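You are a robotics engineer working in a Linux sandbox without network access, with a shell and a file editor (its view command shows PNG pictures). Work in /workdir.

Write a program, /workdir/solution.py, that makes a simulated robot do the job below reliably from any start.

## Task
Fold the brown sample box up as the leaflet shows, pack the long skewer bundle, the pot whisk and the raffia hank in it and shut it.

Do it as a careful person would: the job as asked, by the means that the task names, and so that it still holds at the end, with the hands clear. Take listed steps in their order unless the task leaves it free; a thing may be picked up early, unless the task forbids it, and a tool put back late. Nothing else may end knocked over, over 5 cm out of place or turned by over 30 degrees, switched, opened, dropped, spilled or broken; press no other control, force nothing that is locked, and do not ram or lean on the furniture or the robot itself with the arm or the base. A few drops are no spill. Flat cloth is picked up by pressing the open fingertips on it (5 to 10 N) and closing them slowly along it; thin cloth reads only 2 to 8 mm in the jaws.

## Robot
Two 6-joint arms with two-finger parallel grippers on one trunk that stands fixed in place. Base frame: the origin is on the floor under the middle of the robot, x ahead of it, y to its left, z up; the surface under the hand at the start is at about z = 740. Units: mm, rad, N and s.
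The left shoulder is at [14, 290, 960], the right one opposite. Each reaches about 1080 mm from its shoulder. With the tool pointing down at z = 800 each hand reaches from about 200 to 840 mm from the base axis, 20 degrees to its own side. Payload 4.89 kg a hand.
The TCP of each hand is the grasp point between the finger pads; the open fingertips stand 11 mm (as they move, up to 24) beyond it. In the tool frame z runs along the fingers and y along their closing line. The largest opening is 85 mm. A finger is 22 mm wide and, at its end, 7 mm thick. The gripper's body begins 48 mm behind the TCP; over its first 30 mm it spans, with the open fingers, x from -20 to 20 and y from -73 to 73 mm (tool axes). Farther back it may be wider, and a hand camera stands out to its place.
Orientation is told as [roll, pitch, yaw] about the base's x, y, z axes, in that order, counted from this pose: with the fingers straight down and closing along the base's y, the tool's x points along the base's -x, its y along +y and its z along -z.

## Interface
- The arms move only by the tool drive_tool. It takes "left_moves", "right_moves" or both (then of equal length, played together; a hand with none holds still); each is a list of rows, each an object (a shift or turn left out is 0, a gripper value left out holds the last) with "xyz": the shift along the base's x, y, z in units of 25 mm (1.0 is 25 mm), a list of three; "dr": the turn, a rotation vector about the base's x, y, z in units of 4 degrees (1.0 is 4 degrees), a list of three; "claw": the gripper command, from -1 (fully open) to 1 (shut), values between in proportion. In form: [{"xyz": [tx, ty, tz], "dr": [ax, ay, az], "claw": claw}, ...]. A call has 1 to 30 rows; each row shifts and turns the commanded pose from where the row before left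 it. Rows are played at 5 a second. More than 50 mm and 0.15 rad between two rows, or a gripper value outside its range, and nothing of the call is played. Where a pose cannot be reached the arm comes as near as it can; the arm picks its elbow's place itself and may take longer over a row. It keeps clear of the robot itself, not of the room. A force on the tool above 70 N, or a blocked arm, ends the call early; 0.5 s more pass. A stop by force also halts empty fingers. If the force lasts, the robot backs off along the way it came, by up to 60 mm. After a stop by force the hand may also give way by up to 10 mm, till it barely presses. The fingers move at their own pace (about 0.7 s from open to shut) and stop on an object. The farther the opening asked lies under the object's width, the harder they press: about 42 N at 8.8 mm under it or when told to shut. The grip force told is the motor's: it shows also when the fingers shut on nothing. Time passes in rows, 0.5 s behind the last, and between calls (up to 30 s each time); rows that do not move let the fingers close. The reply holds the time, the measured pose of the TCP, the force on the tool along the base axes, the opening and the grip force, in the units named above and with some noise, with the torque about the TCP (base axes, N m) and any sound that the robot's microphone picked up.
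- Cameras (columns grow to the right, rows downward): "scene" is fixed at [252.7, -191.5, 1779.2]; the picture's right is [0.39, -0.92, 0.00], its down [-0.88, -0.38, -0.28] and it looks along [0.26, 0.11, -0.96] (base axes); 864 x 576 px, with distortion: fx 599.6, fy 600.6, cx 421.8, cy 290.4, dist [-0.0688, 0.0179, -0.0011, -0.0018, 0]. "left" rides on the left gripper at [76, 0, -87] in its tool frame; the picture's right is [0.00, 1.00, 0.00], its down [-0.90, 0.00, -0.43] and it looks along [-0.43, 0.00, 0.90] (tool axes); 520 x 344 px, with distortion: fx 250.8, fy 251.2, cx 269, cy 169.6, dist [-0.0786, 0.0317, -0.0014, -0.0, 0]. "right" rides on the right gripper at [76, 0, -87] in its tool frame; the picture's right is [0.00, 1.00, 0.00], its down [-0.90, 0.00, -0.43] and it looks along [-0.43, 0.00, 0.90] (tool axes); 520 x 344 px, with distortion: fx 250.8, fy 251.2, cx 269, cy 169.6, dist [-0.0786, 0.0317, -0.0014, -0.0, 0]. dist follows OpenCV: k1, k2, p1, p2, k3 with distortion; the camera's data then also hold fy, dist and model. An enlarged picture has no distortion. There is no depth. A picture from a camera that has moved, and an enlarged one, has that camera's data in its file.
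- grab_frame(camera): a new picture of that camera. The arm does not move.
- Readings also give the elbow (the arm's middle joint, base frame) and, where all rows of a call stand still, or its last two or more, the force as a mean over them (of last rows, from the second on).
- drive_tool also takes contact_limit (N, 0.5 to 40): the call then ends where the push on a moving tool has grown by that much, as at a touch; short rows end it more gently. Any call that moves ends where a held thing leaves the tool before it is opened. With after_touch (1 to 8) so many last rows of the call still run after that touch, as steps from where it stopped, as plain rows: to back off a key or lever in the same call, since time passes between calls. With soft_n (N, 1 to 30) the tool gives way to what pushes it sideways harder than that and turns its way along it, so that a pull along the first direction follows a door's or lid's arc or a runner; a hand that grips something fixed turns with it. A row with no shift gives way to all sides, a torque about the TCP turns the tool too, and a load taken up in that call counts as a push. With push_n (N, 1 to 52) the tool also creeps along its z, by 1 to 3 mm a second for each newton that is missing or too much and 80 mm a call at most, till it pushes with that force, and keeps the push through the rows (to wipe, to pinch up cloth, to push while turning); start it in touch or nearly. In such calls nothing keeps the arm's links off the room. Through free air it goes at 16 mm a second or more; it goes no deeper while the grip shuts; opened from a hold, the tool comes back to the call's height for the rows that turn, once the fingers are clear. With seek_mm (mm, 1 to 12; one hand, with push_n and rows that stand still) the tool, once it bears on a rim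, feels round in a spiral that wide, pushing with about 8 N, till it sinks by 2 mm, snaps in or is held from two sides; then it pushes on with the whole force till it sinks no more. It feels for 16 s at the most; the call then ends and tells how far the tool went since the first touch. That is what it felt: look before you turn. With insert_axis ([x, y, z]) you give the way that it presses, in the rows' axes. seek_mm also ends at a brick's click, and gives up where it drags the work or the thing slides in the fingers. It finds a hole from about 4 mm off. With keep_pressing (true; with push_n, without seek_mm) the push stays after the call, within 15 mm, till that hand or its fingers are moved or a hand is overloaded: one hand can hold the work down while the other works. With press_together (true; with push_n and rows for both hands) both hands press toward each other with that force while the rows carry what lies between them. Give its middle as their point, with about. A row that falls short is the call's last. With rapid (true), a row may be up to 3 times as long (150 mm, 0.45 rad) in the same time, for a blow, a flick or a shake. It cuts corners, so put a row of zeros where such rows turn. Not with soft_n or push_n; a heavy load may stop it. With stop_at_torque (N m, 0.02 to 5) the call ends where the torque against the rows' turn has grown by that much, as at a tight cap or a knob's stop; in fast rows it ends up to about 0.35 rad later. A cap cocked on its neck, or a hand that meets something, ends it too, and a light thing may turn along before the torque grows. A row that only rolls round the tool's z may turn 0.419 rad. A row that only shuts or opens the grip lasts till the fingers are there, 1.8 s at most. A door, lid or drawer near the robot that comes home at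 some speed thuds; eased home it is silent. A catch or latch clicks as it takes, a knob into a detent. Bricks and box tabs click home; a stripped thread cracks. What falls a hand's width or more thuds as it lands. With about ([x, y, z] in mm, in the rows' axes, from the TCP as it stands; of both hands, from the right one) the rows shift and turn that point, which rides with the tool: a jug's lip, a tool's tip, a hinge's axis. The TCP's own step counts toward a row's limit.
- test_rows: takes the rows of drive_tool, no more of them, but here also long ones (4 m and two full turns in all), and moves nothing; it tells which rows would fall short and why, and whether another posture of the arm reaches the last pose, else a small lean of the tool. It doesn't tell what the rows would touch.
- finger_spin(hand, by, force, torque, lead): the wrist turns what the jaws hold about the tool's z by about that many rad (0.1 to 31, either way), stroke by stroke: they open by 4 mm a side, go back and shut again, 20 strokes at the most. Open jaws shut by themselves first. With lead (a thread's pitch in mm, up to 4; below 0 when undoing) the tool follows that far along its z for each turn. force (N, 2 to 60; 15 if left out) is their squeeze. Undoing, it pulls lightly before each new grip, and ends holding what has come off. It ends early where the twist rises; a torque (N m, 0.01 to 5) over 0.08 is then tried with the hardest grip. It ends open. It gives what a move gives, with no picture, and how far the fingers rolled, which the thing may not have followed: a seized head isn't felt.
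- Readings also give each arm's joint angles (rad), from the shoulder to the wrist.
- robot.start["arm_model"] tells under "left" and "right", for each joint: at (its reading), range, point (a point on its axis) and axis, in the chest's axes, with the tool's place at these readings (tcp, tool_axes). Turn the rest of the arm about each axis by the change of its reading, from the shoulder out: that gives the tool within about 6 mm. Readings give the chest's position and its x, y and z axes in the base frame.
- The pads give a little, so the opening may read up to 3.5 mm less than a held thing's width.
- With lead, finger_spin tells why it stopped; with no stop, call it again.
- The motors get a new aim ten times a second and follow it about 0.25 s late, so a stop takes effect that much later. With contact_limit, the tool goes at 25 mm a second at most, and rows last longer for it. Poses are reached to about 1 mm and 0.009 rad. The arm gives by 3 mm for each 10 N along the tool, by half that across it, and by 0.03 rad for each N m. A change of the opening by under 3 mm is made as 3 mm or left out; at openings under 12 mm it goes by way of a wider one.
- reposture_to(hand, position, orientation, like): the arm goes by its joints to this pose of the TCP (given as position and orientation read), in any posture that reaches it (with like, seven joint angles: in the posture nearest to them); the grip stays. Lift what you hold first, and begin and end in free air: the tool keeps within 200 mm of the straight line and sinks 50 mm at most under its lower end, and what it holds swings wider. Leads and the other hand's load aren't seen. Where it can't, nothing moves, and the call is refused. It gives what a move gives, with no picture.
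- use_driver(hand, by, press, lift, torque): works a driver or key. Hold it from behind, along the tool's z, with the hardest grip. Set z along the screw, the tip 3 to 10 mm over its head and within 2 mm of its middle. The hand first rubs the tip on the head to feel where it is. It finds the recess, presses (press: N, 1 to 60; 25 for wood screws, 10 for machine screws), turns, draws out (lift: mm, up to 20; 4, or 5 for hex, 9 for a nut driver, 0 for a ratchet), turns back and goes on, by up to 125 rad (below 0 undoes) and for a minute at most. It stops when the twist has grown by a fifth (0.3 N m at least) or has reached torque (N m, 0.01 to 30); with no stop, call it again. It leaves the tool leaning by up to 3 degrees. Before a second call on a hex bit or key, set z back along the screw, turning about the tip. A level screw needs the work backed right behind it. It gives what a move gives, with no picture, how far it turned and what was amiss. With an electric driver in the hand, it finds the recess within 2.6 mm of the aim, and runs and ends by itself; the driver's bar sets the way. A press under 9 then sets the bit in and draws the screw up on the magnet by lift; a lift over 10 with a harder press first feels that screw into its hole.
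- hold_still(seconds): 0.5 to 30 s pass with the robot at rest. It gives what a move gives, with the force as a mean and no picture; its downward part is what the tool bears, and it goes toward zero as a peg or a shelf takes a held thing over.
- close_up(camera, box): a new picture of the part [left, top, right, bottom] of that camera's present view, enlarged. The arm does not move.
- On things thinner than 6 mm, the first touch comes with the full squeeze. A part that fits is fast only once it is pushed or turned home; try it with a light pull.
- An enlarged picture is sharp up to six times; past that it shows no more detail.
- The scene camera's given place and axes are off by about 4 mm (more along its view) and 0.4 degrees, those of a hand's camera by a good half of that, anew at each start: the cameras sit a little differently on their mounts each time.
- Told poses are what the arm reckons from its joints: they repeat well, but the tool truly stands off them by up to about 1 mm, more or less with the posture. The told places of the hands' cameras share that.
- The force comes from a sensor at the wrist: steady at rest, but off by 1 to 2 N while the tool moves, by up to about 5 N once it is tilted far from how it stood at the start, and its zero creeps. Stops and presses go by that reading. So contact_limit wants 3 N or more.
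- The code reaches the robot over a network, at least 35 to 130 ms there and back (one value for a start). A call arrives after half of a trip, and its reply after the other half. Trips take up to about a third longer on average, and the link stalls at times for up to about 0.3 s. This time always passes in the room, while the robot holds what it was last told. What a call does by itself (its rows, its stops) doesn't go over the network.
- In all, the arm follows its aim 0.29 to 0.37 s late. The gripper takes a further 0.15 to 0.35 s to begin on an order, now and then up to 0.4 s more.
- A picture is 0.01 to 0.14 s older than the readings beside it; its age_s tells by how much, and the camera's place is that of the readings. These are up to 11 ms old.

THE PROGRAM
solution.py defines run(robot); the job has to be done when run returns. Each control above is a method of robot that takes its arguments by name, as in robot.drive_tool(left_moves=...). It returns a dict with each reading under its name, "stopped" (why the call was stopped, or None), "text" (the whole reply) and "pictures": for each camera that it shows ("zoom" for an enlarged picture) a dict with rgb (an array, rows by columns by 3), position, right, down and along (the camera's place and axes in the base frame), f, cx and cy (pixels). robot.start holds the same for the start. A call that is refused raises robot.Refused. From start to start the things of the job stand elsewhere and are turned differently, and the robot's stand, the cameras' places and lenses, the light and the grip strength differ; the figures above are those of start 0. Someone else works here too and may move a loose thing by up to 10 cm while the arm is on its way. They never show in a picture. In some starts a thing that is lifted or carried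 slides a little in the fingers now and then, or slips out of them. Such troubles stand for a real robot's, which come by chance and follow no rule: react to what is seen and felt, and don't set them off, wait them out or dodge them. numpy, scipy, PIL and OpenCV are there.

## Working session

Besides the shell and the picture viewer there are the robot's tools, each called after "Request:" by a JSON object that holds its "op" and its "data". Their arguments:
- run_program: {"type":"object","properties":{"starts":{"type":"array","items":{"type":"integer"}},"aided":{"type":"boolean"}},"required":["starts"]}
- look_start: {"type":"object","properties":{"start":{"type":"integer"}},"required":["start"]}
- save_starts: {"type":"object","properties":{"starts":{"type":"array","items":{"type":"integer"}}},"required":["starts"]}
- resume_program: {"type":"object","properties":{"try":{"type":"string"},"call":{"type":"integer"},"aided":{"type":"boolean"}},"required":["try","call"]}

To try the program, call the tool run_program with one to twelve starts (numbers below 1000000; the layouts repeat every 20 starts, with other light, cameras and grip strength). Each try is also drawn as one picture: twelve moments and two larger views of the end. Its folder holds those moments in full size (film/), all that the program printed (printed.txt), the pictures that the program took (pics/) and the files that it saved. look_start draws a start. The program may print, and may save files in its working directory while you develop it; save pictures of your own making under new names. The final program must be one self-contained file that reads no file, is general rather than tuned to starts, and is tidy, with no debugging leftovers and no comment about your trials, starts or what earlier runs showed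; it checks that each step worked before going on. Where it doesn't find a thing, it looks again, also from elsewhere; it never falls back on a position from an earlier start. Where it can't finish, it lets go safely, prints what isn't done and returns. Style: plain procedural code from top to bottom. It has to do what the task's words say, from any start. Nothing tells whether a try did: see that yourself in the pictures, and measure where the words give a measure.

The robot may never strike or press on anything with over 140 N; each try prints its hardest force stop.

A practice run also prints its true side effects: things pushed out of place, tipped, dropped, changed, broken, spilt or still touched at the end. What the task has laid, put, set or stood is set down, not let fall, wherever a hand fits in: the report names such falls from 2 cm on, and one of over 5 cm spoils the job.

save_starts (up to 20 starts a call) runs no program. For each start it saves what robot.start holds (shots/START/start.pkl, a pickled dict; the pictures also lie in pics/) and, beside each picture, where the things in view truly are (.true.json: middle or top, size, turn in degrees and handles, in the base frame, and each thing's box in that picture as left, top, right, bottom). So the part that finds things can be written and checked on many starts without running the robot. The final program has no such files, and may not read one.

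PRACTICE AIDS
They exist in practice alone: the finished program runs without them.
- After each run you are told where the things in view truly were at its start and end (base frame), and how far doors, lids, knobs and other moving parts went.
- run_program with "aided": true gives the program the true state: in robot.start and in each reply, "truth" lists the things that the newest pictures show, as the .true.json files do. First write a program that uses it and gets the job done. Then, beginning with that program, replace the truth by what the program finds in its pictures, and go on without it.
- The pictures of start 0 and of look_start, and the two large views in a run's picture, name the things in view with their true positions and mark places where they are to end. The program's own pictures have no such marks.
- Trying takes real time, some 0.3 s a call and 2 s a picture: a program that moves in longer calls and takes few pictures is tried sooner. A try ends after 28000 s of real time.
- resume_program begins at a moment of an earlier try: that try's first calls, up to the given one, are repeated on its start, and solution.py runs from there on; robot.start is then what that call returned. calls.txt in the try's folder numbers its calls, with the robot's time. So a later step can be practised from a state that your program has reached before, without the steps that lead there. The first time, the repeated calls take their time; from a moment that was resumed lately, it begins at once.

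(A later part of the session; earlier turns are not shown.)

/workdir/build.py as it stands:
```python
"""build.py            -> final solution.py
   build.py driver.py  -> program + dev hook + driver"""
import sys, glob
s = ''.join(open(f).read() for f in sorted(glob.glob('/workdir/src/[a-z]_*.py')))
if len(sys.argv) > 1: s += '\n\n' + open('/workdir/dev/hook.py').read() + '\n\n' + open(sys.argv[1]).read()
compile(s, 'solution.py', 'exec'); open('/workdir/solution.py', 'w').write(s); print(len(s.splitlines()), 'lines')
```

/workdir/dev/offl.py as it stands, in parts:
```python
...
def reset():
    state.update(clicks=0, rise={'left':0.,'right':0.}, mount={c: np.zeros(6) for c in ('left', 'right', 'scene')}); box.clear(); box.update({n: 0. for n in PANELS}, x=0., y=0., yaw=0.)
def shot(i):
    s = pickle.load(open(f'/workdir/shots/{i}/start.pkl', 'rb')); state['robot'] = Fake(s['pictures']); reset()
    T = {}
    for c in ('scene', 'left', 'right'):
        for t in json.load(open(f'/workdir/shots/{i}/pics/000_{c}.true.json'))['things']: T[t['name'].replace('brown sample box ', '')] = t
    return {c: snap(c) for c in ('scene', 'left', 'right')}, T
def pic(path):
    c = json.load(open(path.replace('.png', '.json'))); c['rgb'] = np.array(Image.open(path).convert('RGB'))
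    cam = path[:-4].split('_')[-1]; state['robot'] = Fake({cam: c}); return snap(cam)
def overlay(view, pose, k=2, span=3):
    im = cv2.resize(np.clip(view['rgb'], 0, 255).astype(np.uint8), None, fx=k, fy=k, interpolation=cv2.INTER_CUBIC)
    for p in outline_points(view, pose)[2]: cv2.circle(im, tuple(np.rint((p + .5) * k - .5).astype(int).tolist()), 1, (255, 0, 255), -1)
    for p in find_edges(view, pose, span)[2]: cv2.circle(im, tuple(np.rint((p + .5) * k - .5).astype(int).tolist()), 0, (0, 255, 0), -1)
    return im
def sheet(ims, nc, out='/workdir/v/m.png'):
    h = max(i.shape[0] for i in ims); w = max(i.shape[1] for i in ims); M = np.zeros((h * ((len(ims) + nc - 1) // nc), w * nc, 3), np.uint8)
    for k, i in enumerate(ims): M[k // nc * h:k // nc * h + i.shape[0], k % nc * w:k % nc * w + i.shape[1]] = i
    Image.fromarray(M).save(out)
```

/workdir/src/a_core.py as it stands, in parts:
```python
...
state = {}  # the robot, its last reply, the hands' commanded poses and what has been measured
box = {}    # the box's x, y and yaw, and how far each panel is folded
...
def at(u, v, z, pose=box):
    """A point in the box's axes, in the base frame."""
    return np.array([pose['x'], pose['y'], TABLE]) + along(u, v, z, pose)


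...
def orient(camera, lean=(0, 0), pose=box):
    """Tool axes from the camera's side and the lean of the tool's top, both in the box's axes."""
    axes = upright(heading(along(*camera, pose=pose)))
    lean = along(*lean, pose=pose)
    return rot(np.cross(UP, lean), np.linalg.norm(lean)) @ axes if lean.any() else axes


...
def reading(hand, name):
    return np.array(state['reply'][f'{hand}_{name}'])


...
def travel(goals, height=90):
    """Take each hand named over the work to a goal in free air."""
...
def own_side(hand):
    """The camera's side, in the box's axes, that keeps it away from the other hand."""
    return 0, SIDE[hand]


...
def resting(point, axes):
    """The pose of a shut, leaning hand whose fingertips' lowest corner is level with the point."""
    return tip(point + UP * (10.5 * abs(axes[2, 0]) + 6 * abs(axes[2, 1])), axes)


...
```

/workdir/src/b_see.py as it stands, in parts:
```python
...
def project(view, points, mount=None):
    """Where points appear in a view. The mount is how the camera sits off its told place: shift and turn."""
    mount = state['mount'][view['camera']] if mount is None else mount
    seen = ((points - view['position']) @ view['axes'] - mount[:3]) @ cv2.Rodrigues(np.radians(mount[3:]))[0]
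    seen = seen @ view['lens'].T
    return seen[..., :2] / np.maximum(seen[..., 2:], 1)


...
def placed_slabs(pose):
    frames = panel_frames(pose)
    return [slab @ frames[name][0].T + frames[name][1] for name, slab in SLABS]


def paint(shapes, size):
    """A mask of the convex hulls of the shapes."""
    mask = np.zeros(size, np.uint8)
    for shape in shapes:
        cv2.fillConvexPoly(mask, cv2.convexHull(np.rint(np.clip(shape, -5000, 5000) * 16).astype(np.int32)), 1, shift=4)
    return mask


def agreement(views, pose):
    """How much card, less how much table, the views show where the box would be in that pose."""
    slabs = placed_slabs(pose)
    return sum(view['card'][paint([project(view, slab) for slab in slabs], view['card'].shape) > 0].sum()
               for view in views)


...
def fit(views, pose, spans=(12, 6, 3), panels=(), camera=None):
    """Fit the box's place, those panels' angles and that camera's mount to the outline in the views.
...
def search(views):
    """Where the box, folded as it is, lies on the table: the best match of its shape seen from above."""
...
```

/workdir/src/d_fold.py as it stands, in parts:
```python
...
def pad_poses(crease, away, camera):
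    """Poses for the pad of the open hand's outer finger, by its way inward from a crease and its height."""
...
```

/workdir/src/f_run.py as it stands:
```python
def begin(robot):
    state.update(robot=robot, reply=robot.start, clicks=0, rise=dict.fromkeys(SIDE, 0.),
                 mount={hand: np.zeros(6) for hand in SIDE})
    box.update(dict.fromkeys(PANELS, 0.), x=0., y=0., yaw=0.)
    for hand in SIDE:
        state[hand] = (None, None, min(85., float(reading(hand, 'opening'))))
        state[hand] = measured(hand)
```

```bash
cd /workdir && cat dev/offl.py dev/sheet.py dev/clear.py; ls runs/046_start32 runs/046_start32/pics | head -60; tail -25 runs/046_start32/log.txt | cut -c1-260
```

```text
import sys, json, pickle, glob, time
from PIL import Image
for f in sorted(glob.glob('/workdir/src/[a-z]_*.py')): exec(compile(open(f).read(), f, 'exec'))
np.set_printoptions(suppress=True, precision=2, linewidth=200)
class Fake:
    def __init__(s, pics): s.p = pics
    def grab_frame(s, camera): return {'pictures': s.p}
def reset():
    state.update(clicks=0, rise={'left':0.,'right':0.}, mount={c: np.zeros(6) for c in ('left', 'right', 'scene')}); box.clear(); box.update({n: 0. for n in PANELS}, x=0., y=0., yaw=0.)
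def shot(i):
    s = pickle.load(open(f'/workdir/shots/{i}/start.pkl', 'rb')); state['robot'] = Fake(s['pictures']); reset()
    T = {}
    for c in ('scene', 'left', 'right'):
        for t in json.load(open(f'/workdir/shots/{i}/pics/000_{c}.true.json'))['things']: T[t['name'].replace('brown sample box ', '')] = t
    return {c: snap(c) for c in ('scene', 'left', 'right')}, T
def pic(path):
    c = json.load(open(path.replace('.png', '.json'))); c['rgb'] = np.array(Image.open(path).convert('RGB'))
    cam = path[:-4].split('_')[-1]; state['robot'] = Fake({cam: c}); return snap(cam)
def overlay(view, pose, k=2, span=3):
    im = cv2.resize(np.clip(view['rgb'], 0, 255).astype(np.uint8), None, fx=k, fy=k, interpolation=cv2.INTER_CUBIC)
    for p in outline_points(view, pose)[2]: cv2.circle(im, tuple(np.rint((p + .5) * k - .5).astype(int).tolist()), 1, (255, 0, 255), -1)
    for p in find_edges(view, pose, span)[2]: cv2.circle(im, tuple(np.rint((p + .5) * k - .5).astype(int).tolist()), 0, (0, 255, 0), -1)
    return im
def sheet(ims, nc, out='/workdir/v/m.png'):
    h = max(i.shape[0] for i in ims); w = max(i.shape[1] for i in ims); M = np.zeros((h * ((len(ims) + nc - 1) // nc), w * nc, 3), np.uint8)
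    for k, i in enumerate(ims): M[k // nc * h:k // nc * h + i.shape[0], k % nc * w:k % nc * w + i.shape[1]] = i
    Image.fromarray(M).save(out)
import sys,glob,os
from PIL import Image, ImageDraw
d=sys.argv[1] if len(sys.argv)>1 and sys.argv[1]!='-' else sorted(glob.glob('/workdir/runs/*'))[-1]
if not os.path.exists(d): d=sorted(glob.glob('/workdir/runs/'+d+'*'))[0]
fs=[f for f in sorted(glob.glob(d+'/pics/*.png')) if not os.path.basename(f).startswith('000')]
sel=sys.argv[2] if len(sys.argv)>2 else ':'
if ':' in sel: fs=fs[slice(*[int(x) if x else None for x in sel.split(':')])]
else: fs=[f for f in fs if int(os.path.basename(f).split('_')[0]) in map(int,sel.split(','))]
if not fs: Image.new("RGB",(8,8)).save("/workdir/v/m.png"); sys.exit("no pictures")
nc=int(sys.argv[3]) if len(sys.argv)>3 else (2 if len(fs)<=4 else 3)
w=int(sys.argv[4]) if len(sys.argv)>4 else 1320//nc; h=w*2//3
im=Image.new('RGB',(w*nc,h*((len(fs)+nc-1)//nc)))
for i,f in enumerate(fs):
    p=Image.open(f).convert('RGB'); k=min(w/p.width,h/p.height); p=p.resize((int(p.width*k),int(p.height*k)),Image.LANCZOS)
    ImageDraw.Draw(p).text((4,4),os.path.basename(f)[:-4],fill=(255,255,0)); im.paste(p,((i%nc)*w,(i//nc)*h))
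im.save('/workdir/v/m.png'); print(d,len(fs))
def _boxes(w):
    t=reach(w); B=[]
    def add(n,c,h,a=0.):
        B.append((n,np.array(c,float),np.array(h,float),rot((1,0,0),a) if a else np.eye(3)))
    def link(n,a,b,hx,th):
        d=np.subtract(b,a); add(n,(0,(a[0]+b[0])/2,(a[1]+b[1])/2),(hx,np.linalg.norm(d)/2+th,th),math.degrees(math.atan2(d[1],d[0])))
    for s in (-1,1):
        add('pad',(0,s*(w/2+3),t-18.75),(11,3,18.75))
        add('back',(0,s*(w/2+9),t-25),(9,3,18.5))
        link('foll',(s*(w/2+7),t-45),(s*(w/2+23),t-50),13.5,6)
        link('coup',(s*(w/2+23),t-50),(s*(56+6*min(w,60)/60),-63-22*w/85),16,6)
        link('inner',(s*(w/2+7),t-45),(s*13,-78),19,5)
    add('palm',(0,0,-60),(14,26,12)); add('palm',(0,0,-85),(19,62 if w>30 else 45,12))
    add('cam',(78,0,-96),(18,13,19)); add('cam',(50,0,-112),(14,6,9)); add('box',(-41,0,-98),(12,18,22))
    return B
_CY=[('body',-142,-92,37.5),('wrist',-190,-142,40),('wrist',-300,-190,46)]
def _points(w):
    P=[];N=[]
    for n,c,h,R in _boxes(w):
        g=np.stack(np.meshgrid(*[np.linspace(-x,x,max(2,int(2*x/9)+2)) for x in h]),-1).reshape(-1,3)
        g=g[(np.abs(np.abs(g)-h)<1e-6).sum(1)>=1]; P.append(g@R.T+c); N+=[n]*len(g)
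    for n,a,b,r in _CY:
        z,t=np.meshgrid(np.linspace(a,b,int((b-a)/15)+2),np.arange(16)*np.pi/8); P.append(np.c_[r*np.cos(t).ravel(),r*np.sin(t).ravel(),z.ravel()]); N+=[n]*z.size
    return np.vstack(P),np.array(N)
_C={}
def _model(w):
    k=int(round(w/3))
    if k not in _C: _C[k]=(_boxes(min(85,k*3.)),*_points(min(85,k*3.)))
    return _C[k]
def _sdf(Q,boxes):
    best=(1e9,'',0)
    for n,c,h,R in boxes:
        q=np.abs((Q-c)@R)-h; d=np.linalg.norm(np.maximum(q,0),axis=1)+np.minimum(q.max(1),0); i=d.argmin()
        if d[i]<best[0]: best=(d[i],n,i)
    return best
def gap(a,b):
    if np.linalg.norm(a[0]-b[0])>450: return (200,'')
    out=[]
    for x,y in ((a,b),(b,a)):
        _,P,N=_model(x[2]); Q=(P@x[1].T+x[0]-y[0])@y[1]
        d,n,i=_sdf(Q,_model(y[2])[0]); out.append((d,(N[i]+'/'+n) if x is a else n+'/'+N[i]))
        for n,z0,z1,r in _CY:
            q=np.c_[np.hypot(Q[:,0],Q[:,1])-r,np.abs(Q[:,2]-(z0+z1)/2)-(z1-z0)/2]; d=np.linalg.norm(np.maximum(q,0),axis=1)+np.minimum(q.max(1),0); i=d.argmin()
            out.append((d[i],(N[i]+'/'+n) if x is a else n+'/'+N[i]))
    return min(out)
def floor_gap(a):
    _,P,N=_model(a[2]); z=(P@a[1].T+a[0])[:,2]-740; z[(N=='pad')|(N=='back')]=99; i=z.argmin(); return z[i],N[i]
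def check(ends):
    n=len(next(iter(ends.values()))); g=(1e9,''); f=(1e9,'')
    for i in list(range(0,n,2))+[n-1]:
        st={h:(ends[h][i] if h in ends else ((measured(h)[0],)+tuple(S[h][1:]))) for h in HANDS}
        g=min(g,gap(st['left'],st['right']))
        for h in ends: f=min(f,floor_gap(st[h]))
    if g[0]<12: print(f'  hands gap {g[0]:.0f} {g[1]}')
    if f[0]<0: print(f'  floor gap {f[0]:.0f} {f[1]}')
    if g[0]<0: raise SystemExit('hands would collide')
runs/046_start32:
calls.txt
cp_fold_ears_front.pkl
cp_fold_sides.pkl
cp_lay_square.pkl
film
film.png
log.txt
pics
printed.txt
solution.py
views.pkl

runs/046_start32/pics:
000_left.json
000_left.png
000_right.json
000_right.png
000_scene.json
000_scene.png
002_left.json
002_left.png
003_right.json
003_right.png
006_left.json
006_left.png
008_left.json
008_left.png
012_right.json
012_right.png
015_right.json
015_right.png
029_left.json
029_left.png
030_right.json
030_right.png
040_left.json
040_left.png
041_right.json
041_right.png
044_left.json
044_left.png
045_right.json
045_right.png
054_left.json
054_left.png
055_right.json
055_right.png
057_left.json
057_left.png
058_right.json
058_right.png
066_left.json
066_left.png
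067_right.json
067_right.png
069_left.json
069_left.png
070_right.json
070_right.png
[100] fold_ear:655 R(101.0,-65.9,12.9) F(0,-0,0) w32.8 |d 1.0,1.1,-0.0 FFE=112
[101] fold_ear:657 R(110.3,-41.3,13.5) F(1,-5,2) w7.7/9N |d 1.2,1.3,-0.0 FFE=172
[102] fold_ear:659 R(102.2,-83.7,12.8) F(0,0,-0) w34.3 |d 1.4,1.5,-0.2 FFE=91
[103] fold_ear:660 R(102.5,-83.6,54.9) F(-0,0,-0) w34.3 |d 1.4,1.5,-0.2 
[104] look:440 R(-0.6,-94.4,282.4) F(0,0,-0) w85.1 |d 1.4,1.5,-0.2 
  [105] LOCATE True 0.89 at 501.6,185.3,0.1 err -0.2,-0.7,0.1 FFE=90(91)
[106] fold_ear:654 R(-162.7,-61.9,12.7) F(-0,0,0) w16.1 |d 0.6,0.7,-0.1 
[107] fold_ear:655 R(-100.9,-66.6,13.0) F(0,-1,0) w29.9 |d 0.6,0.7,-0.1 NFE=114
[108] fold_ear:657 R(-108.8,-40.2,13.1) F(5,2,-0) w7.9/37N |d 0.6,0.7,-0.1 NFE=172
[109] fold_ear:659 R(-103.5,-84.5,13.6) F(0,0,-0) w34.3 |d 0.6,0.7,-0.1 NFE=94
[110] fold_ear:660 R(-103.3,-84.5,54.7) F(0,-0,-0) w34.3 |d 0.6,0.7,-0.1 
[111] look:440 R(-1.0,-95.0,282.0) F(-0,0,-0) w85.1 |d 0.6,0.7,-0.1 
  [112] LOCATE True 0.92 at 501.8,185.5,0.0 err -0.4,-0.5,0.0 NFE=90(94)
== checkpoint fold_ears_front call 112 t=284.4
[113] prise:588 R(-0.4,-124.1,11.4) F(-0,0,0) w70.4 |d 0.4,0.5,-0.0 
[114] prise:590 R(-0.0,-112.4,3.2) F(0,-16,4) w72.8/10N |d 0.4,0.5,-0.0 
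[115] prise:593 R(0.3,-88.1,40.9) F(-0,-9,6) w71.9/6N |d 1.0,2.7,-0.0 WT=49 IW=15
[116] prise:594 R(-0.6,-123.9,9.8) F(0,1,0) w70.4 |d 1.0,2.5,-0.0 WT=21
[117] look:440 R(-1.5,-185.0,282.9) F(-0,0,-0) w85.1 |d 1.0,2.5,-0.0 
  [118] LOCATE False 0.49 at 501.8,185.5,0.0 err -1.0,-2.5,0.0 FW=0(1) WT=0(21) IW=0(0)
[119] look:440 R(-71.2,-184.8,362.1) F(0,0,-0) w85.1 |d 1.0,1.7,-0.0 
  [120] LOCATE False 0.42 at 501.8,185.5,0.0 err -1.0,-1.7,0.0 FW=0(1) WT=0(21) IW=0(0)
[121] look:440 R(39.0,-185.5,422.3) F(-0,0,0) w85.1 |d 1.0,1.5,-0.0 
  [122] LOCATE False 0.44 at 501.8,185.5,0.0 err -1.0,-1.5,0.0 FW=0(1) WT=0(21) IW=0(0)
TROUBLE the box cannot be made out
```

```bash
cd /workdir && tail -32 runs/046_start36/log.txt | cut -c1-260; echo; tail -32 runs/046_start20/log.txt | cut -c1-260
```

```text
[253] look:440 L(0.5,215.4,282.4) F(-1,0,-1) w85.1 |d -0.5,-0.7,0.0 
  [254] LOCATE True 0.97 at 435.6,125.6,-3.1 err -0.6,0.6,-0.1 FW=5(0)
[255] prise:588 L(109.6,181.0,11.7) F(-0,1,-0) w70.5 |d 0.7,-0.4,-0.0 
[256] prise:590 L(99.7,182.8,5.6) F(19,3,-0) w72.8/10N |d 0.7,0.4,0.1 FW=4
[257] prise:593 L(88.1,182.7,27.3) F(9,2,5) w72.0/7N |d 0.7,0.6,0.2 FW=54
[258] prise:594 L(110.3,181.2,9.6) F(-1,0,-0) w70.5 |d 0.7,0.6,0.2 FW=24
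[259] fold_over:605 L(76.3,181.3,24.3) F(2,-1,-3) w70.9 |d 0.7,0.6,0.2 FW=82
[260] fold_over:608 L(71.1,181.6,12.8) F(-1,-0,5) w30.0 |d 0.7,0.6,0.2 FW=157
[261] fold_over:608 L(71.1,181.6,12.7) F(-1,-0,4) w30.0 |d 0.7,0.6,0.2 
[262] fold_over:610 L(116.1,181.9,46.2) F(-1,1,-0) w29.6 |d 0.7,0.6,0.2 FW=90
[263] look:440 L(0.7,215.3,282.0) F(-0,-0,-0) w85.1 |d 0.6,0.4,0.1 
  [264] LOCATE True 0.81 at 436.2,126.9,-2.9 err 0.0,0.9,0.2 FW=90(90)
[265] let_go:260 R(-60.7,153.4,17.0) F(-1,1,-1) w0.0/33N |d 0.4,-1.1,0.1 
[266] hold_down:254 L(-28.9,350.7,260.0) F(-1,-0,1) w0.0/33N R(61.8,155.4,15.8) F(-0,1,-0) w0.0/33N |d 0.4,-1.0,-0.1 
[267] hold_down:255 R(61.9,155.5,8.2) F(-0,2,2) w0.0/30N |d 0.4,-1.0,-0.1 
[268] keep_pressing:244 R(62.0,155.5,7.5) F(-6,-4,29) w0.0/31N |d 0.4,-1.0,-0.1 
[269] look:440 L(1.5,215.3,282.0) F(-1,1,-0) w85.1 |d 0.4,-1.0,-0.1 
  [270] LOCATE True 0.92 at 437.6,126.4,-2.6 err 0.9,0.4,0.4 NW=3(0)
[271] prise:588 L(-108.0,181.6,11.3) F(-1,-0,-0) w70.5 |d -0.9,-0.6,-0.3 
[272] prise:590 L(-90.9,182.1,6.1) F(-3,-0,3) w70.9 |d -0.9,-0.6,-0.3 
[273] prise:593 L(-78.1,182.2,26.9) F(-1,-0,-0) w70.5 |d -0.9,-0.6,-0.3 
[274] prise:594 L(-108.3,182.0,13.2) F(-0,-0,-0) w70.5 |d -0.9,-0.6,-0.3 
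[275] fold_over:605 L(-73.2,181.8,28.4) F(-1,-0,-0) w70.5 |d -0.9,-0.6,-0.3 
[276] fold_over:608 L(-68.4,181.9,13.7) F(-1,0,1) w30.0 |d -0.7,-0.6,-0.3 
[277] fold_over:608 L(-68.4,181.9,13.7) F(-2,0,0) w30.0 |d -0.7,-0.6,-0.3 
[278] fold_over:610 L(-114.5,181.5,49.9) F(-1,-0,-1) w30.0 |d -0.7,-0.6,-0.3 
[279] look:440 L(0.7,215.3,285.5) F(-1,0,-0) w85.1 |d -0.9,-0.4,-0.4 
[280] look:440 L(0.0,215.0,282.5) F(-1,0,0) w85.1 |d -0.9,-0.4,-0.4 
  [281] LOCATE True 0.79 at 437.7,126.6,-2.5 err 1.0,0.6,0.5 NW=3(0)
[282] prise:588 L(-109.2,181.3,15.2) F(-2,0,0) w70.5 |d -0.8,-0.8,-0.4  // left hand out of reach, approached as far as the arm can: row 9 (row 9: the arm would meet
[283] prise:588 L(-108.8,181.5,14.5) F(-1,0,1) w70.5 |d -0.8,-0.8,-0.4 
TROUBLE a hand cannot get to where it is needed

[191] prise:593 L(2.0,218.4,24.5) F(1,15,4) w72.8/9N |d 0.4,-0.3,-0.0 FLA=46
[192] prise:594 L(0.7,237.1,7.5) F(1,1,-1) w70.4 |d 0.4,-0.3,-0.0 FLA=20
[193] fold_over:605 L(0.2,204.0,23.7) F(1,6,-0) w71.3 |d 0.4,-0.3,-0.0 FLA=82
[194] fold_over:608 L(0.1,204.7,18.9) F(-0,6,1) w31.2 |d 0.4,-0.3,-0.0 FLA=133
[195] fold_over:610 L(-0.1,242.9,44.4) F(1,1,-1) w30.4 |d 0.4,-0.3,-0.0 FLA=75
[196] look:440 L(0.4,269.1,280.4) F(1,1,-1) w84.7 |d 0.4,-0.3,-0.0 
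  [197] LOCATE True 1.00 at 508.2,160.1,1.0 err 1.7,0.1,0.2 FLA=95(75)
[198] let_go:260 R(4.0,129.0,13.0) F(-3,-1,1) w0.0/34N |d -1.6,0.2,-0.1 
== checkpoint fold_lid_edges call 198 t=529.0
[199] hold_down:254 L(-29.6,349.8,258.3) F(1,1,-1) w0.0/34N R(-0.9,-18.4,16.0) F(-2,0,1) w0.0/33N |d -1.8,0.1,-0.1 
[200] hold_down:255 R(-0.8,-18.4,8.5) F(-2,-1,2) w0.0/33N |d -1.8,0.3,-0.1 
[201] keep_pressing:244 R(-0.4,-18.5,8.0) F(-7,-2,24) w0.0/33N |d -1.8,0.3,-0.1 
[202] look:440 L(-0.1,184.0,280.8) F(1,1,-1) w85.1 |d -1.8,0.3,-0.1 
  [203] LOCATE True 0.50 at 507.6,166.7,0.9 err 1.2,6.3,0.0 BW=-0(0) LID=-0(0)
[204] lift_by_flap:780 L(-0.6,230.9,44.7) F(1,1,-0) w30.4 |d -1.2,-6.3,-0.0 
[205] lift_by_flap:781 L(-0.7,230.6,12.1) F(0,-9,-0) w2.9/38N |d -0.8,-4.3,0.0 FLA=94
  hands gap -34 wrist/wrist
[206] lift_by_flap:783 L(-0.5,160.0,137.1) F(0,-1,-2) w2.9/38N |d -0.4,-3.5,0.0 BW=43 LID=12 // left hand out of reach, approached as far as the arm can: row 11 (row 11: the arm would me
[207] lift_by_flap:784 L(0.2,139.0,169.7) F(1,0,0) w29.9 |d -0.4,-3.5,0.0 BW=12 LID=-2
[208] look:440 L(5.0,127.2,323.3) F(-0,2,-1) w85.1 |d -0.4,-3.5,0.0 
[209] look:440 L(0.1,184.2,282.9) F(0,1,0) w85.1 |d -0.4,-3.5,0.0 
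  [210] LOCATE True 1.00 at 508.5,162.5,1.0 err 1.3,-0.7,0.1 BW=10(12) LID=-1(-2)
[211] lift_by_flap:780 L(0.7,231.7,46.6) F(0,0,-1) w29.9 |d -1.3,0.7,-0.1 FLA=75
[212] lift_by_flap:781 L(0.2,235.3,13.7) F(1,3,1) w2.9/38N |d -1.3,0.3,-0.1 BW=6 FLA=94
  hands gap -37 wrist/wrist
[213] lift_by_flap:783 L(0.3,162.2,138.8) F(-0,1,2) w2.9/38N |d -1.3,0.3,-0.1 BW=45 LID=12 FLA=90 // left hand out of reach, approached as far as the arm can: row 11 (row 11: the arm would me
[214] lift_by_flap:784 L(0.7,140.0,171.1) F(1,-1,1) w29.9 |d -1.3,0.3,-0.1 BW=12 LID=-2
[215] look:440 L(4.9,128.6,326.7) F(0,2,-2) w84.7 |d -1.3,0.3,-0.1 
[216] look:440 L(0.8,183.8,281.0) F(1,0,-0) w84.7 |d -1.3,0.3,-0.1 
  [217] LOCATE True 1.00 at 509.0,162.2,1.2 err 1.8,-0.6,0.3 BW=11(12) LID=-2(-2)
[218] push_back_wall_up:792 L(1.1,278.9,8.1) F(-0,-0,-2) w0.0 |d -1.6,0.4,-0.3 FLA=75 // stopped in row 12 (left hand): the force on the tool passed its limit at 70 N (the reading
TROUBLE stopped in row 12 (left hand): the force on the tool passed its limit at 70 N (the readings are from after the stop); the commanded pose is now the measured one
```

```bash
cd /workdir && python3 dev/sheet.py runs/046_start32 112,118,120,122 2 660; grep -n "^28[0-4]\|^27[89]" runs/046_start36/calls.txt | cut -c1-400; sed -n 1,5p runs/046_start36/calls.txt | cut -c1-300
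```

```text
278:278 708.5 s drive_tool
279:279 711.0 s drive_tool
280:280 712.6 s drive_tool
281:281 712.8 s grab_frame
282:282 718.6 s drive_tool
283:283 720.7 s drive_tool
1 3.7 s drive_tool
2 3.8 s grab_frame
3 4.0 s grab_frame
4 7.8 s drive_tool
5 7.9 s grab_frameno pictures
```

View /workdir/v/m.png

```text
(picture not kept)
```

```bash
cd /workdir && ls runs/046_start32/pics/*.png | xargs -n1 basename | tr '\n' ' '; echo; ls runs/046_start20/pics/*.png | xargs -n1 basename | tr '\n' ' '; cat runs/046_start32/printed.txt
```

```text
000_left.png 000_right.png 000_scene.png 002_left.png 003_right.png 006_left.png 008_left.png 012_right.png 015_right.png 029_left.png 030_right.png 040_left.png 041_right.png 044_left.png 045_right.png 054_left.png 055_right.png 057_left.png 058_right.png 066_left.png 067_right.png 069_left.png 070_right.png 079_left.png 080_right.png 086_left.png 099_left.png 106_left.png 119_left.png 126_right.png 134_right.png 142_right.png 149_right.png 152_right.png 154_right.png 
000_left.png 000_right.png 000_scene.png 002_left.png 003_right.png 006_left.png 008_left.png 012_right.png 015_right.png 029_left.png 030_right.png 039_left.png 040_right.png 047_left.png 061_left.png 070_left.png 082_left.png 089_right.png 098_right.png 107_right.png 114_right.png 124_right.png 140_right.png 146_right.png 153_left.png 161_left.png 169_left.png 177_left.png 184_left.png 191_left.png 203_left.png 210_left.png 221_left.png 227_left.png 237_left.png 244_left.png 251_left.png 259_left.png TROUBLE the box cannot be made out
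```

```bash
cd /workdir && python3 dev/sheet.py runs/046_start32 -4: 2 660
```

```text
runs/046_start32 4
```

View /workdir/v/m.png

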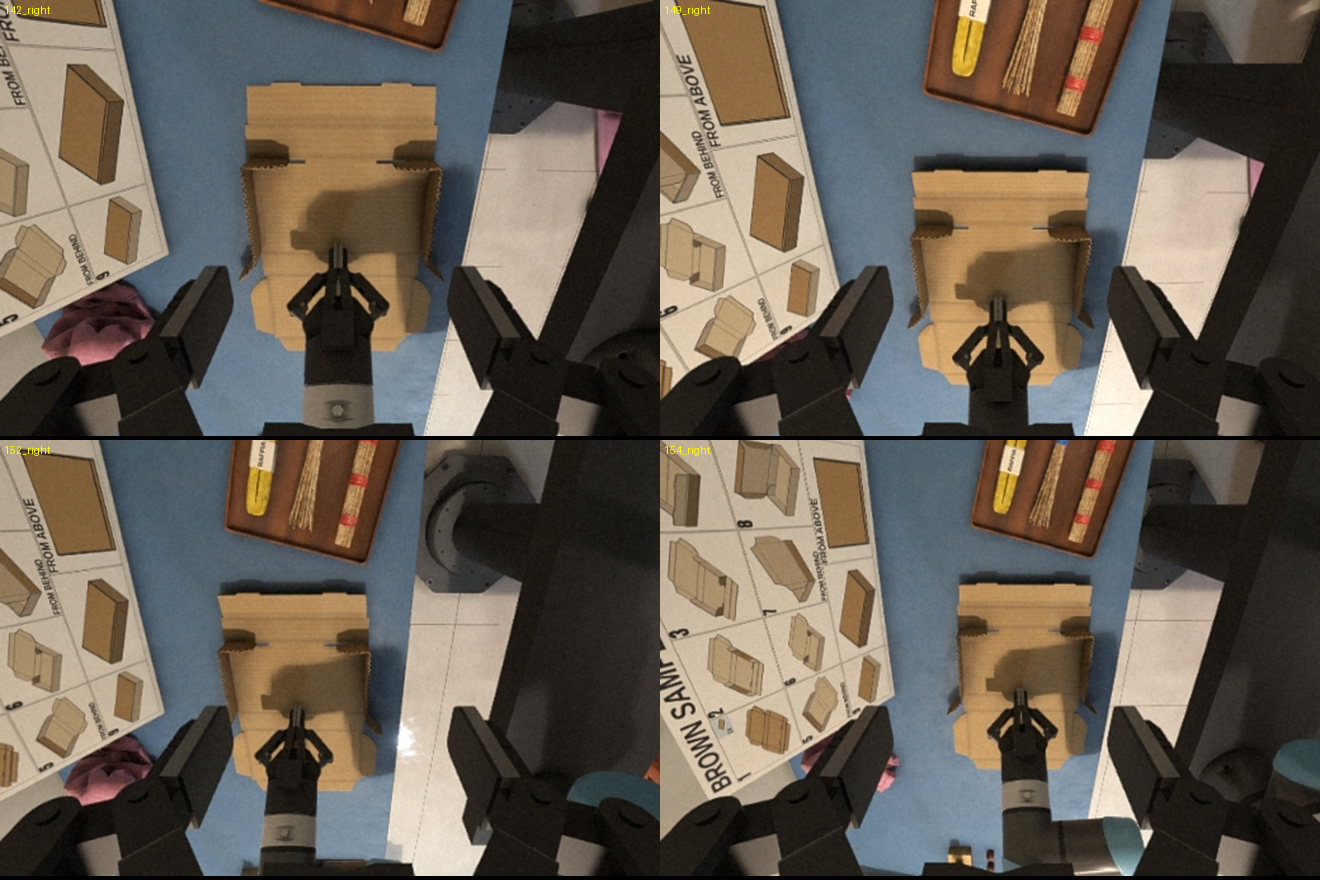

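```bash
cd /workdir && cat >> dev/offl.py <<'EOF'
def views_of(run):
    d = glob.glob(f'/workdir/runs/{run}*')[0]; out = []
    fs = [f for f in sorted(glob.glob(d + '/pics/*.png'), key=lambda f: int(f.split('/')[-1].split('_')[0])) if not f.split('/')[-1].startswith('000')]
    with open(d + '/views.pkl', 'rb') as f:
        while True:
            try: out.append(pickle.load(f))
            except EOFError: break
    for o, f in zip(out, fs[len(fs) - len(out):]): o['file'] = f
    return out
def load(o):
    reset(); state['mount'].update(o['mount']); box.update(o['box']); return pic(o['file'])
SHORT = {'left side': 'near side', 'right side': 'far side', 'left front ear': 'near front ear', 'right front ear': 'far front ear', 'left back ear': 'near back ear', 'right back ear': 'far back ear', 'front wall': 'front wall', 'wall top': 'wall top', 'inner wall': 'inner wall', 'back wall': 'back wall', 'lid': 'lid', 'left lid wing': 'near wing', 'right lid wing': 'far wing', 'lid flap': 'flap'}
def truth(o):
    p = dict(o['box']); p.update({SHORT[n]: t['now'] for n, t in o['TR'].items() if n in SHORT})
    if o['true']: p.update(x=o['true'][0], y=o['true'][1], yaw=o['true'][2])
    return p
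EOF
cat > /tmp/t.py <<'EOF'
exec(open('/workdir/dev/offl.py').read())
V = views_of('046_start32'); o = V[-3]; v = load(o); print(o['file'], o['box']); print(truth(o))
p, s = fit([v], truth(o), (3,), ['front wall','wall top','inner wall']); print(s, p)
im = overlay(v, truth(o), 3)[350:1000, 450:1150]
w = cv2.resize(np.dstack([np.clip(v['warmth']*500,0,255), np.abs(v['card'])*60, np.clip(-v['warmth']*500,0,255)]).astype(np.uint8), None, fx=3, fy=3, interpolation=cv2.INTER_NEAREST)[350:1000, 450:1150]
sheet([im, w], 2)
shapes = [(90, 90, 90)] + [(wall, top, inner) for wall in (0, 15, 30, 42, 52, 62, 72) for top in (0, 20, 40, 55, 75) for inner in (0, 30, 65) if top > 20 or not inner]
guesses = [dict(zip(('front wall', 'wall top', 'inner wall'), shape)) for shape in shapes]
pose = dict(box)
for spans in ((12, 6), (6, 3, 3)):
    pose = max((dict(pose, **g) for g in guesses), key=lambda t: agreement([v], t)); print([round(pose[k],1) for k in ('x','y','yaw','front wall','wall top','inner wall')])
    pose, share = fit([v], pose, spans, list(guesses[0])); print(share, [round(pose[k],1) for k in ('x','y','yaw','front wall','wall top','inner wall')])
EOF
python3 /tmp/t.py
```

```text
/workdir/runs/046_start32/pics/149_right.png {'front wall': 0.0, 'wall top': 0.0, 'inner wall': 0.0, 'back wall': 0.0, 'lid': 0.0, 'flap': 0.0, 'far side': np.float64(89.85718880295009), 'far front ear': 90.0, 'far back ear': np.float64(-41.25911203897767), 'far wing': 0.0, 'near side': np.float64(89.23770981136468), 'near front ear': 90.0, 'near back ear': np.float64(-42.40701732378099), 'near wing': 0.0, 'x': np.float64(501.8209708825582), 'y': np.float64(185.51910041995293), 'yaw': np.float64(0.040699600093222876)}
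{'front wall': 1.1, 'wall top': 0.0, 'inner wall': 0.0, 'back wall': 0.0, 'lid': -0.0, 'flap': 0.0, 'far side': 90.1, 'far front ear': 91.2, 'far back ear': -41.1, 'far wing': 0.0, 'near side': 87.8, 'near front ear': 93.8, 'near back ear': -42.1, 'near wing': 0.0, 'x': np.float64(502.8), 'y': np.float64(188.0), 'yaw': 0.0}
0.625 {'front wall': np.float64(5.906806338702841), 'wall top': np.float64(6.534720171077822), 'inner wall': np.float64(5.858297904785134), 'back wall': 0.0, 'lid': -0.0, 'flap': 0.0, 'far side': 90.1, 'far front ear': 91.2, 'far back ear': -41.1, 'far wing': 0.0, 'near side': 87.8, 'near front ear': 93.8, 'near back ear': -42.1, 'near wing': 0.0, 'x': np.float64(502.6974186073518), 'y': np.float64(188.16343140964796), 'yaw': np.float64(-0.044239806567639324)}
[np.float64(501.8), np.float64(185.5), np.float64(0.0), 15, 0, 0]
0.575 [np.float64(502.3), np.float64(188.1), np.float64(-0.1), np.float64(12.7), np.float64(1.0), np.float64(1.2)]
[np.float64(502.3), np.float64(188.1), np.float64(-0.1), 0, 20, 0]
0.4875 [np.float64(502.5), np.float64(188.0), np.float64(-0.1), np.float64(1.1), np.float64(21.0), np.float64(0.9)]
```

View /workdir/v/m.png

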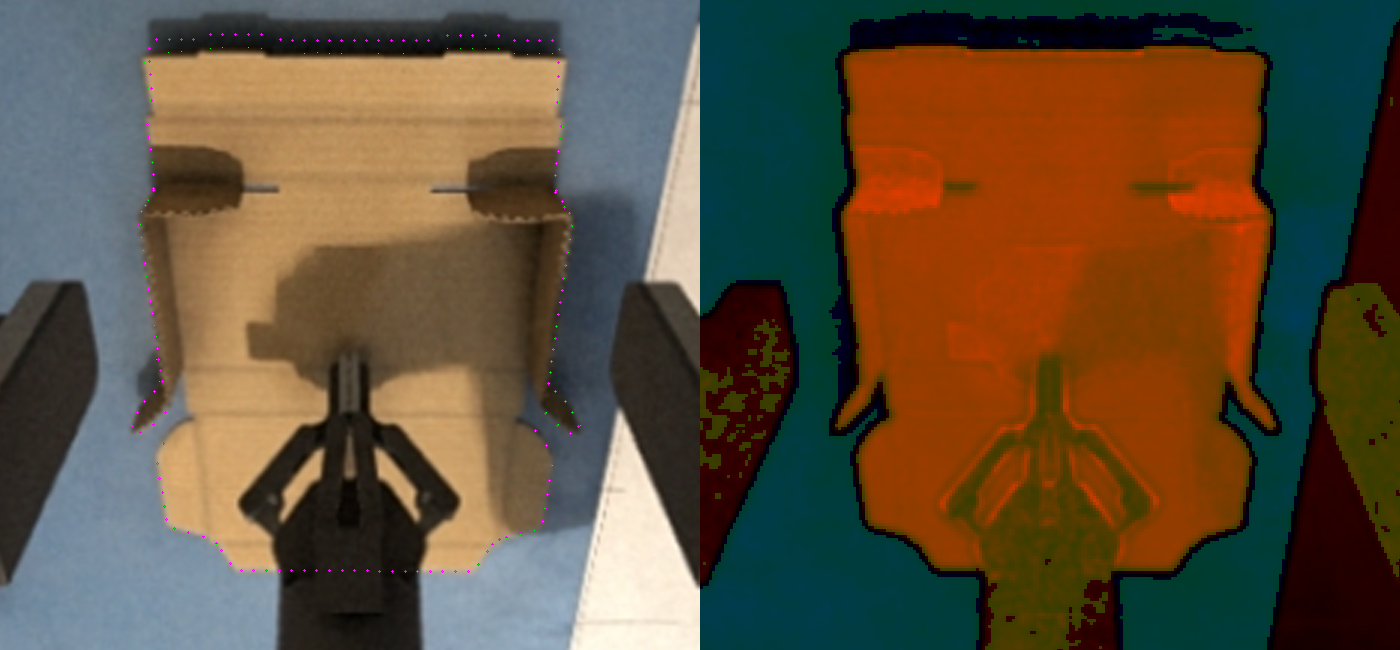

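```bash
cd /workdir && cat > /tmp/t.py <<'EOF'
exec(open('/workdir/dev/offl.py').read())
def stats(v, pose):
    m = paint([project(v, s) for s in placed_slabs(pose)], v['card'].shape); m = cv2.erode(m, np.ones((7,7))) > 0
    rgb = v['rgb']; t = v['warmth'] < -0.03; c = m & (v['warmth'] > 0.05) & (rgb.sum(2) > 200)
    if t.sum() < 500 or c.sum() < 300: return None
    return np.median(rgb[t], 0), np.median(v['warmth'][t]), np.median(rgb[c], 0), np.median(v['warmth'][c])
for i in range(20):
    V, T = shot(i); b = T['brown sample box']; 
    pose = search([V['left'], V['right'], V['scene']])
    for c in ('left', 'right'):
        s = stats(V[c], pose)
        if s: print(i, c[0], s[0].round(), f'{s[1]:.2f}', s[2].round(), f'{s[3]:.2f}  diff {s[3]-s[1]:.2f}')
for r in ('046_start20','046_start29','046_start32','046_start36'):
    VV = views_of(r)
    for o in VV[:2] + VV[-2:]:
        v = load(o); s = stats(v, truth(o))
        if s: print(r, o['camera'][0], s[0].round(), f'{s[1]:.2f}', s[2].round(), f'{s[3]:.2f}  diff {s[3]-s[1]:.2f}')
EOF
python3 /tmp/t.py
```

```text
0 l [ 77. 102. 129.] -0.22 [177. 148. 107.] 0.23  diff 0.45
1 l [ 96. 118. 149.] -0.20 [178. 146. 106.] 0.23  diff 0.43
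1 r [54. 71. 92.] -0.23 [143. 119.  87.] 0.22  diff 0.45
2 l [105. 128. 153.] -0.17 [181. 146. 103.] 0.26  diff 0.43
2 r [67. 83. 97.] -0.16 [176. 139.  94.] 0.28  diff 0.44
3 l [102. 127. 156.] -0.19 [173. 141. 102.] 0.24  diff 0.42
3 r [ 67.  87. 108.] -0.21 [134. 110.  78.] 0.24  diff 0.45
4 l [ 66.  92. 128.] -0.28 [143. 124.  99.] 0.17  diff 0.45
4 r [ 86. 113. 147.] -0.24 [197. 167. 131.] 0.19  diff 0.43
5 l [105. 123. 145.] -0.15 [195. 151. 105.] 0.28  diff 0.44
6 l [ 89. 122. 158.] -0.24 [175. 156. 116.] 0.18  diff 0.42
6 r [ 64.  84. 102.] -0.20 [124. 103.  74.] 0.23  diff 0.43
7 l [106. 137. 168.] -0.21 [196. 164. 118.] 0.23  diff 0.44
7 r [ 78. 101. 124.] -0.20 [201. 166. 119.] 0.24  diff 0.44
8 l [102. 127. 152.] -0.18 [175. 142.  98.] 0.26  diff 0.44
8 r [ 91. 114. 137.] -0.18 [190. 154. 108.] 0.26  diff 0.44
9 l [ 97. 125. 157.] -0.21 [175. 147. 108.] 0.22  diff 0.43
9 r [51. 67. 82.] -0.20 [154. 127.  89.] 0.25  diff 0.44
10 l [ 84. 105. 125.] -0.18 [183. 146.  99.] 0.28  diff 0.46
11 l [ 90. 119. 152.] -0.22 [215. 179. 136.] 0.21  diff 0.43
11 r [ 77. 104. 133.] -0.22 [208. 178. 136.] 0.20  diff 0.41
12 l [146. 173. 206.] -0.15 [245. 194. 140.] 0.26  diff 0.41
12 r [ 78. 100. 124.] -0.21 [178. 146. 107.] 0.24  diff 0.44
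13 l [124. 145. 160.] -0.11 [216. 170. 112.] 0.30  diff 0.41
13 r [ 76.  92. 104.] -0.13 [216. 170. 114.] 0.29  diff 0.42
14 l [ 80. 108. 141.] -0.23 [188. 159. 119.] 0.21  diff 0.44
14 r [ 86. 108. 132.] -0.19 [222. 180. 130.] 0.25  diff 0.44
15 l [ 99. 122. 144.] -0.17 [194. 158. 107.] 0.27  diff 0.45
16 l [ 87. 119. 164.] -0.28 [191. 168. 136.] 0.16  diff 0.44
16 r [52. 71. 98.] -0.26 [123. 103.  80.] 0.19  diff 0.46
17 l [137. 171. 213.] -0.20 [235. 198. 152.] 0.20  diff 0.41
17 r [ 96. 125. 152.] -0.21 [245. 206. 151.] 0.22  diff 0.43
18 l [104. 129. 160.] -0.20 [186. 150. 108.] 0.25  diff 0.44
19 l [125. 152. 180.] -0.17 [220. 175. 126.] 0.25  diff 0.42
19 r [ 94. 112. 136.] -0.16 [235. 180. 127.] 0.28  diff 0.44
046_start20 l [ 87. 111. 138.] -0.19 [181. 146. 104.] 0.25  diff 0.45
046_start20 r [ 80. 100. 123.] -0.17 [200. 162. 116.] 0.25  diff 0.42
046_start20 l [ 90. 115. 143.] -0.20 [167. 133.  91.] 0.26  diff 0.46
046_start20 l [ 93. 118. 147.] -0.20 [171. 136.  94.] 0.26  diff 0.46
046_start29 l [113. 129. 143.] -0.11 [197. 145.  95.] 0.33  diff 0.43
046_start29 r [103. 123. 145.] -0.12 [195. 153. 105.] 0.28  diff 0.40
046_start29 l [122. 139. 155.] -0.11 [221. 163. 107.] 0.33  diff 0.43
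046_start29 r [ 99. 118. 140.] -0.13 [202. 157. 109.] 0.28  diff 0.41
046_start32 l [ 82. 101. 119.] -0.16 [169. 134.  88.] 0.29  diff 0.45
046_start32 r [ 80.  96. 110.] -0.13 [187. 147.  96.] 0.30  diff 0.43
046_start32 r [ 83.  98. 110.] -0.13 [164. 126.  80.] 0.30  diff 0.43
046_start32 r [ 93. 109. 123.] -0.12 [172. 132.  85.] 0.30  diff 0.43
046_start36 l [121. 141. 163.] -0.13 [223. 167. 115.] 0.30  diff 0.43
046_start36 r [ 91. 115. 139.] -0.15 [193. 159. 114.] 0.24  diff 0.40
046_start36 l [124. 145. 169.] -0.13 [232. 175. 122.] 0.29  diff 0.43
046_start36 l [120. 140. 163.] -0.13 [226. 170. 118.] 0.29  diff 0.43
```

```bash
cd /workdir && cat > dev/d_reach.py <<'EOF'
def rows_to(hand, goal):
    p, R, w = state[hand]
    return [{'xyz': ((goal[0] - p) / 25).tolist(), 'dr': (np.degrees(Rotation.from_matrix(goal[1] @ R.T).as_rotvec()) / 4).tolist()}]
def run(robot):
    begin(robot)
    box.update(x=437.6, y=126.4, yaw=-2.6)
    axes = orient(own_side('right'), (0, -28))
    pad = pad_poses((-107, 181), (-1, 0), (0, 1))
    travel({'right': resting(at(62, 155, 45), axes), 'left': pad(-37, 70)}, 200)
    print(reading('left', 'joint angles'), reading('left', 'elbow'))
    print({k: (np.round(v, 0).tolist() if not isinstance(v, (dict, list, str)) else v) for k, v in robot.start['arm_model']['left'].items()} if isinstance(robot.start['arm_model']['left'], dict) else robot.start['arm_model']['left'])
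    first = True
    for y in (86, 126, 166, 206):
        out = []
        for x in (400, 420, 437, 455, 470, 490):
            box.update(x=x, y=y)
            pad = pad_poses((-107, 181), (-1, 0), (0, 1))
            t = robot.test_rows(left_moves=rows_to('left', pad(-40, -8)))['text']
            if first and 'meet' in t: print(t); first = False
            out.append('X' if 'meet' in t or 'short' in t.split('\n')[0] and 'no row' not in t else 'ok')
        print(y, out, t[:200])
EOF
python3 build.py dev/d_reach.py
```

```text
941 lines
```

Request:
{"op": "run_program", "data": {"starts": [36]}}

```text
start 36: the program ran to its end; ended at 8 s after 25 calls; force stops 0; side effects: none; picture: runs/047_start36/film.png
truly, at the start (base frame, mm): brown sample box middle [438.0, 25.0, 741.0], turned -3.0 degrees; long skewer bundle middle [416.0, -248.0, 755.0], turned -106.0 degrees; brown sample box inside top [438.0, 27.0, 743.0], turned -3.0 degrees; pot whisk middle [473.0, -265.0, 753.0], turned -106.0 degrees; raffia hank middle [531.0, -280.0, 753.0], turned -106.0 degrees; brown sample box right side middle [569.0, 19.0, 741.0], turned to 0.0 degrees (shut 90.0, open 0.0); brown sample box right back ear middle [572.0, 106.0, 741.0], turned to 0.0 degrees (shut 90.0, open 0.0); brown sample box right front ear middle [564.0, -70.0, 741.0], turned to 0.0 degrees (shut 90.0, open 0.0); leaflet middle [789.0, 65.0, 873.0], turned -84.0 degrees; brown sample box back wall middle [442.0, 113.0, 741.0], turned to -0.0 degrees (shut 90.0, open 0.0); brown sample box front wall middle [434.0, -63.0, 741.0], turned to -0.0 degrees (shut 90.0, open 0.0); brown sample box right lid wing middle [567.0, 193.0, 741.0], turned to 0.0 degrees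 (shut 90.0, open 0.0); brown sample box wall top middle [433.0, -85.0, 741.0], turned to -0.0 degrees (shut 90.0, open 0.0); goods tray middle [473.0, -264.0, 746.0], turned -106.0 degrees; brown sample box inner wall middle [432.0, -107.0, 741.0], turned to 0.0 degrees (shut 90.0, open 0.0); brown sample box lid middle [446.0, 196.0, 741.0], turned to 0.0 degrees (shut 90.0, open 0.0)
truly, at the end (base frame, mm): brown sample box middle [438.0, 25.0, 741.0], turned -3.0 degrees; long skewer bundle middle [416.0, -248.0, 755.0], turned -106.0 degrees; brown sample box inside top [438.0, 27.0, 743.0], turned -3.0 degrees; pot whisk middle [473.0, -265.0, 753.0], turned -106.0 degrees; raffia hank middle [531.0, -280.0, 753.0], turned -106.0 degrees; brown sample box lid flap middle [450.0, 275.0, 741.0], turned to 0.0 degrees (shut 90.0, open 0.0); brown sample box lid middle [446.0, 196.0, 741.0], turned to 0.0 degrees (shut 90.0, open 0.0); brown sample box right lid wing middle [567.0, 193.0, 741.0], turned to 0.0 degrees (shut 90.0, open 0.0); brown sample box left lid wing middle [325.0, 204.0, 741.0], turned to 0.0 degrees (shut 90.0, open 0.0); brown sample box back wall middle [442.0, 113.0, 741.0], turned to -0.0 degrees (shut 90.0, open 0.0); brown sample box right back ear middle [572.0, 106.0, 741.0], turned to 0.0 degrees (shut 90.0, open 0.0); brown sample box left back ear middle [312.0, 119.0, 741.0], turned to 0.0 degrees (shut 90.0, open 0.0); brown sample box right side middle [569.0, 19.0, 741.0], turned to 0.0 degrees (shut 90.0, open 0.0); brown sample box left side middle [307.0, 31.0, 741.0], turned to 0.0 degrees (shut 90.0, open 0.0); pink t-shirt middle [767.0, 401.0, 772.0], its own corners (two of the hem, then the upper outer ends) [[846.0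, 406.0, 741.0], [774.0, 397.0, 741.0], [718.0, 499.0, 741.0], [822.0, 324.0, 741.0]], the middle of its top edge [683.0, 423.0, 745.0], 21% lying open; leaflet middle [789.0, 65.0, 873.0], turned -84.0 degrees
truly, parts that move: brown sample box right side turns from 90 (shut) to 0 (open) degrees: 0 at the start, 0 to 0 on the way, 0 at the end; brown sample box right back ear turns from 90 (shut) to 0 (open) degrees: 0 at the start, 0 to 0 on the way, 0 at the end; brown sample box right front ear turns from 90 (shut) to 0 (open) degrees: 0 at the start, 0 to 0 on the way, 0 at the end; brown sample box back wall turns from 90 (shut) to 0 (open) degrees: -0 at the start, -0 to -0 on the way, -0 at the end; brown sample box front wall turns from 90 (shut) to 0 (open) degrees: -0 at the start, -0 to -0 on the way, -0 at the end; brown sample box right lid wing turns from 90 (shut) to 0 (open) degrees: 0 at the start, 0 to 0 on the way, 0 at the end; brown sample box wall top turns from 90 (shut) to 0 (open) degrees: -0 at the start, -0 to -0 on the way, -0 at the end; brown sample box inner wall turns from 90 (shut) to 0 (open) degrees: 0 at the start, 0 to 0 on the way, 0 at the end
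[-0.1 -0.2  0.   2.7  2.6  1.6 -1.7] [ -33.1  403.  1373.8]
{'at': [0.45029, 0.33179, 0.0, 1.46974, 1.8017, 1.5701, 0.45012], 'range': [[-2.96706, 2.96706], [-1.65806, 1.95477], [0.0, 0.0], [0.03491, 2.86234], [-1.15192, 4.76475], [-2.96706, 2.96706], [-3.05433, 3.05433]], 'point': [[60.0, 420.0, 0.0], [-0.1, 295.8, 0.0], [-0.1, 295.8, 0.0], [181.6, 353.4, 401.8], [525.2, 187.3, 312.1], [469.9, 73.0, 312.1], [559.9, 29.4, 212.1]], 'axis': [[0.0, 0.0, -1.0], [0.4353, 0.9003, 0.0], [0.0, 0.0, 0.0], [0.4353, 0.9003, 0.0], [-0.4353, -0.9003, 0.0], [0.9003, -0.4353, 0.0], [0.0003, 0.0006, 1.0]], 'slides': [False, False, False, False, False, False, False], 'tcp': [559.8, 29.3, 70.1], 'tool_axes': [[-1.0, 0.0003, 0.0003], [0.0003, 1.0, -0.0006], [-0.0003, -0.0006, -1.0]]}
left hand would fall short: row 1 (row 1: the arm would meet the robot's body; short by 54.0 mm and 0.0 rad; no clear posture reaches the last pose from here; it does with the tool turned by [0.017, 0.262, 0.0] rad about the base axes)
86 ['X', 'X', 'ok', 'ok', 'ok', 'ok'] every row is in reach
126 ['X', 'X', 'X', 'ok', 'ok', 'ok'] every row is in reach
166 ['X', 'X', 'X', 'X', 'ok', 'ok'] every row is in reach
206 ['X', 'X', 'X', 'X', 'ok', 'ok'] every row is in reach
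```

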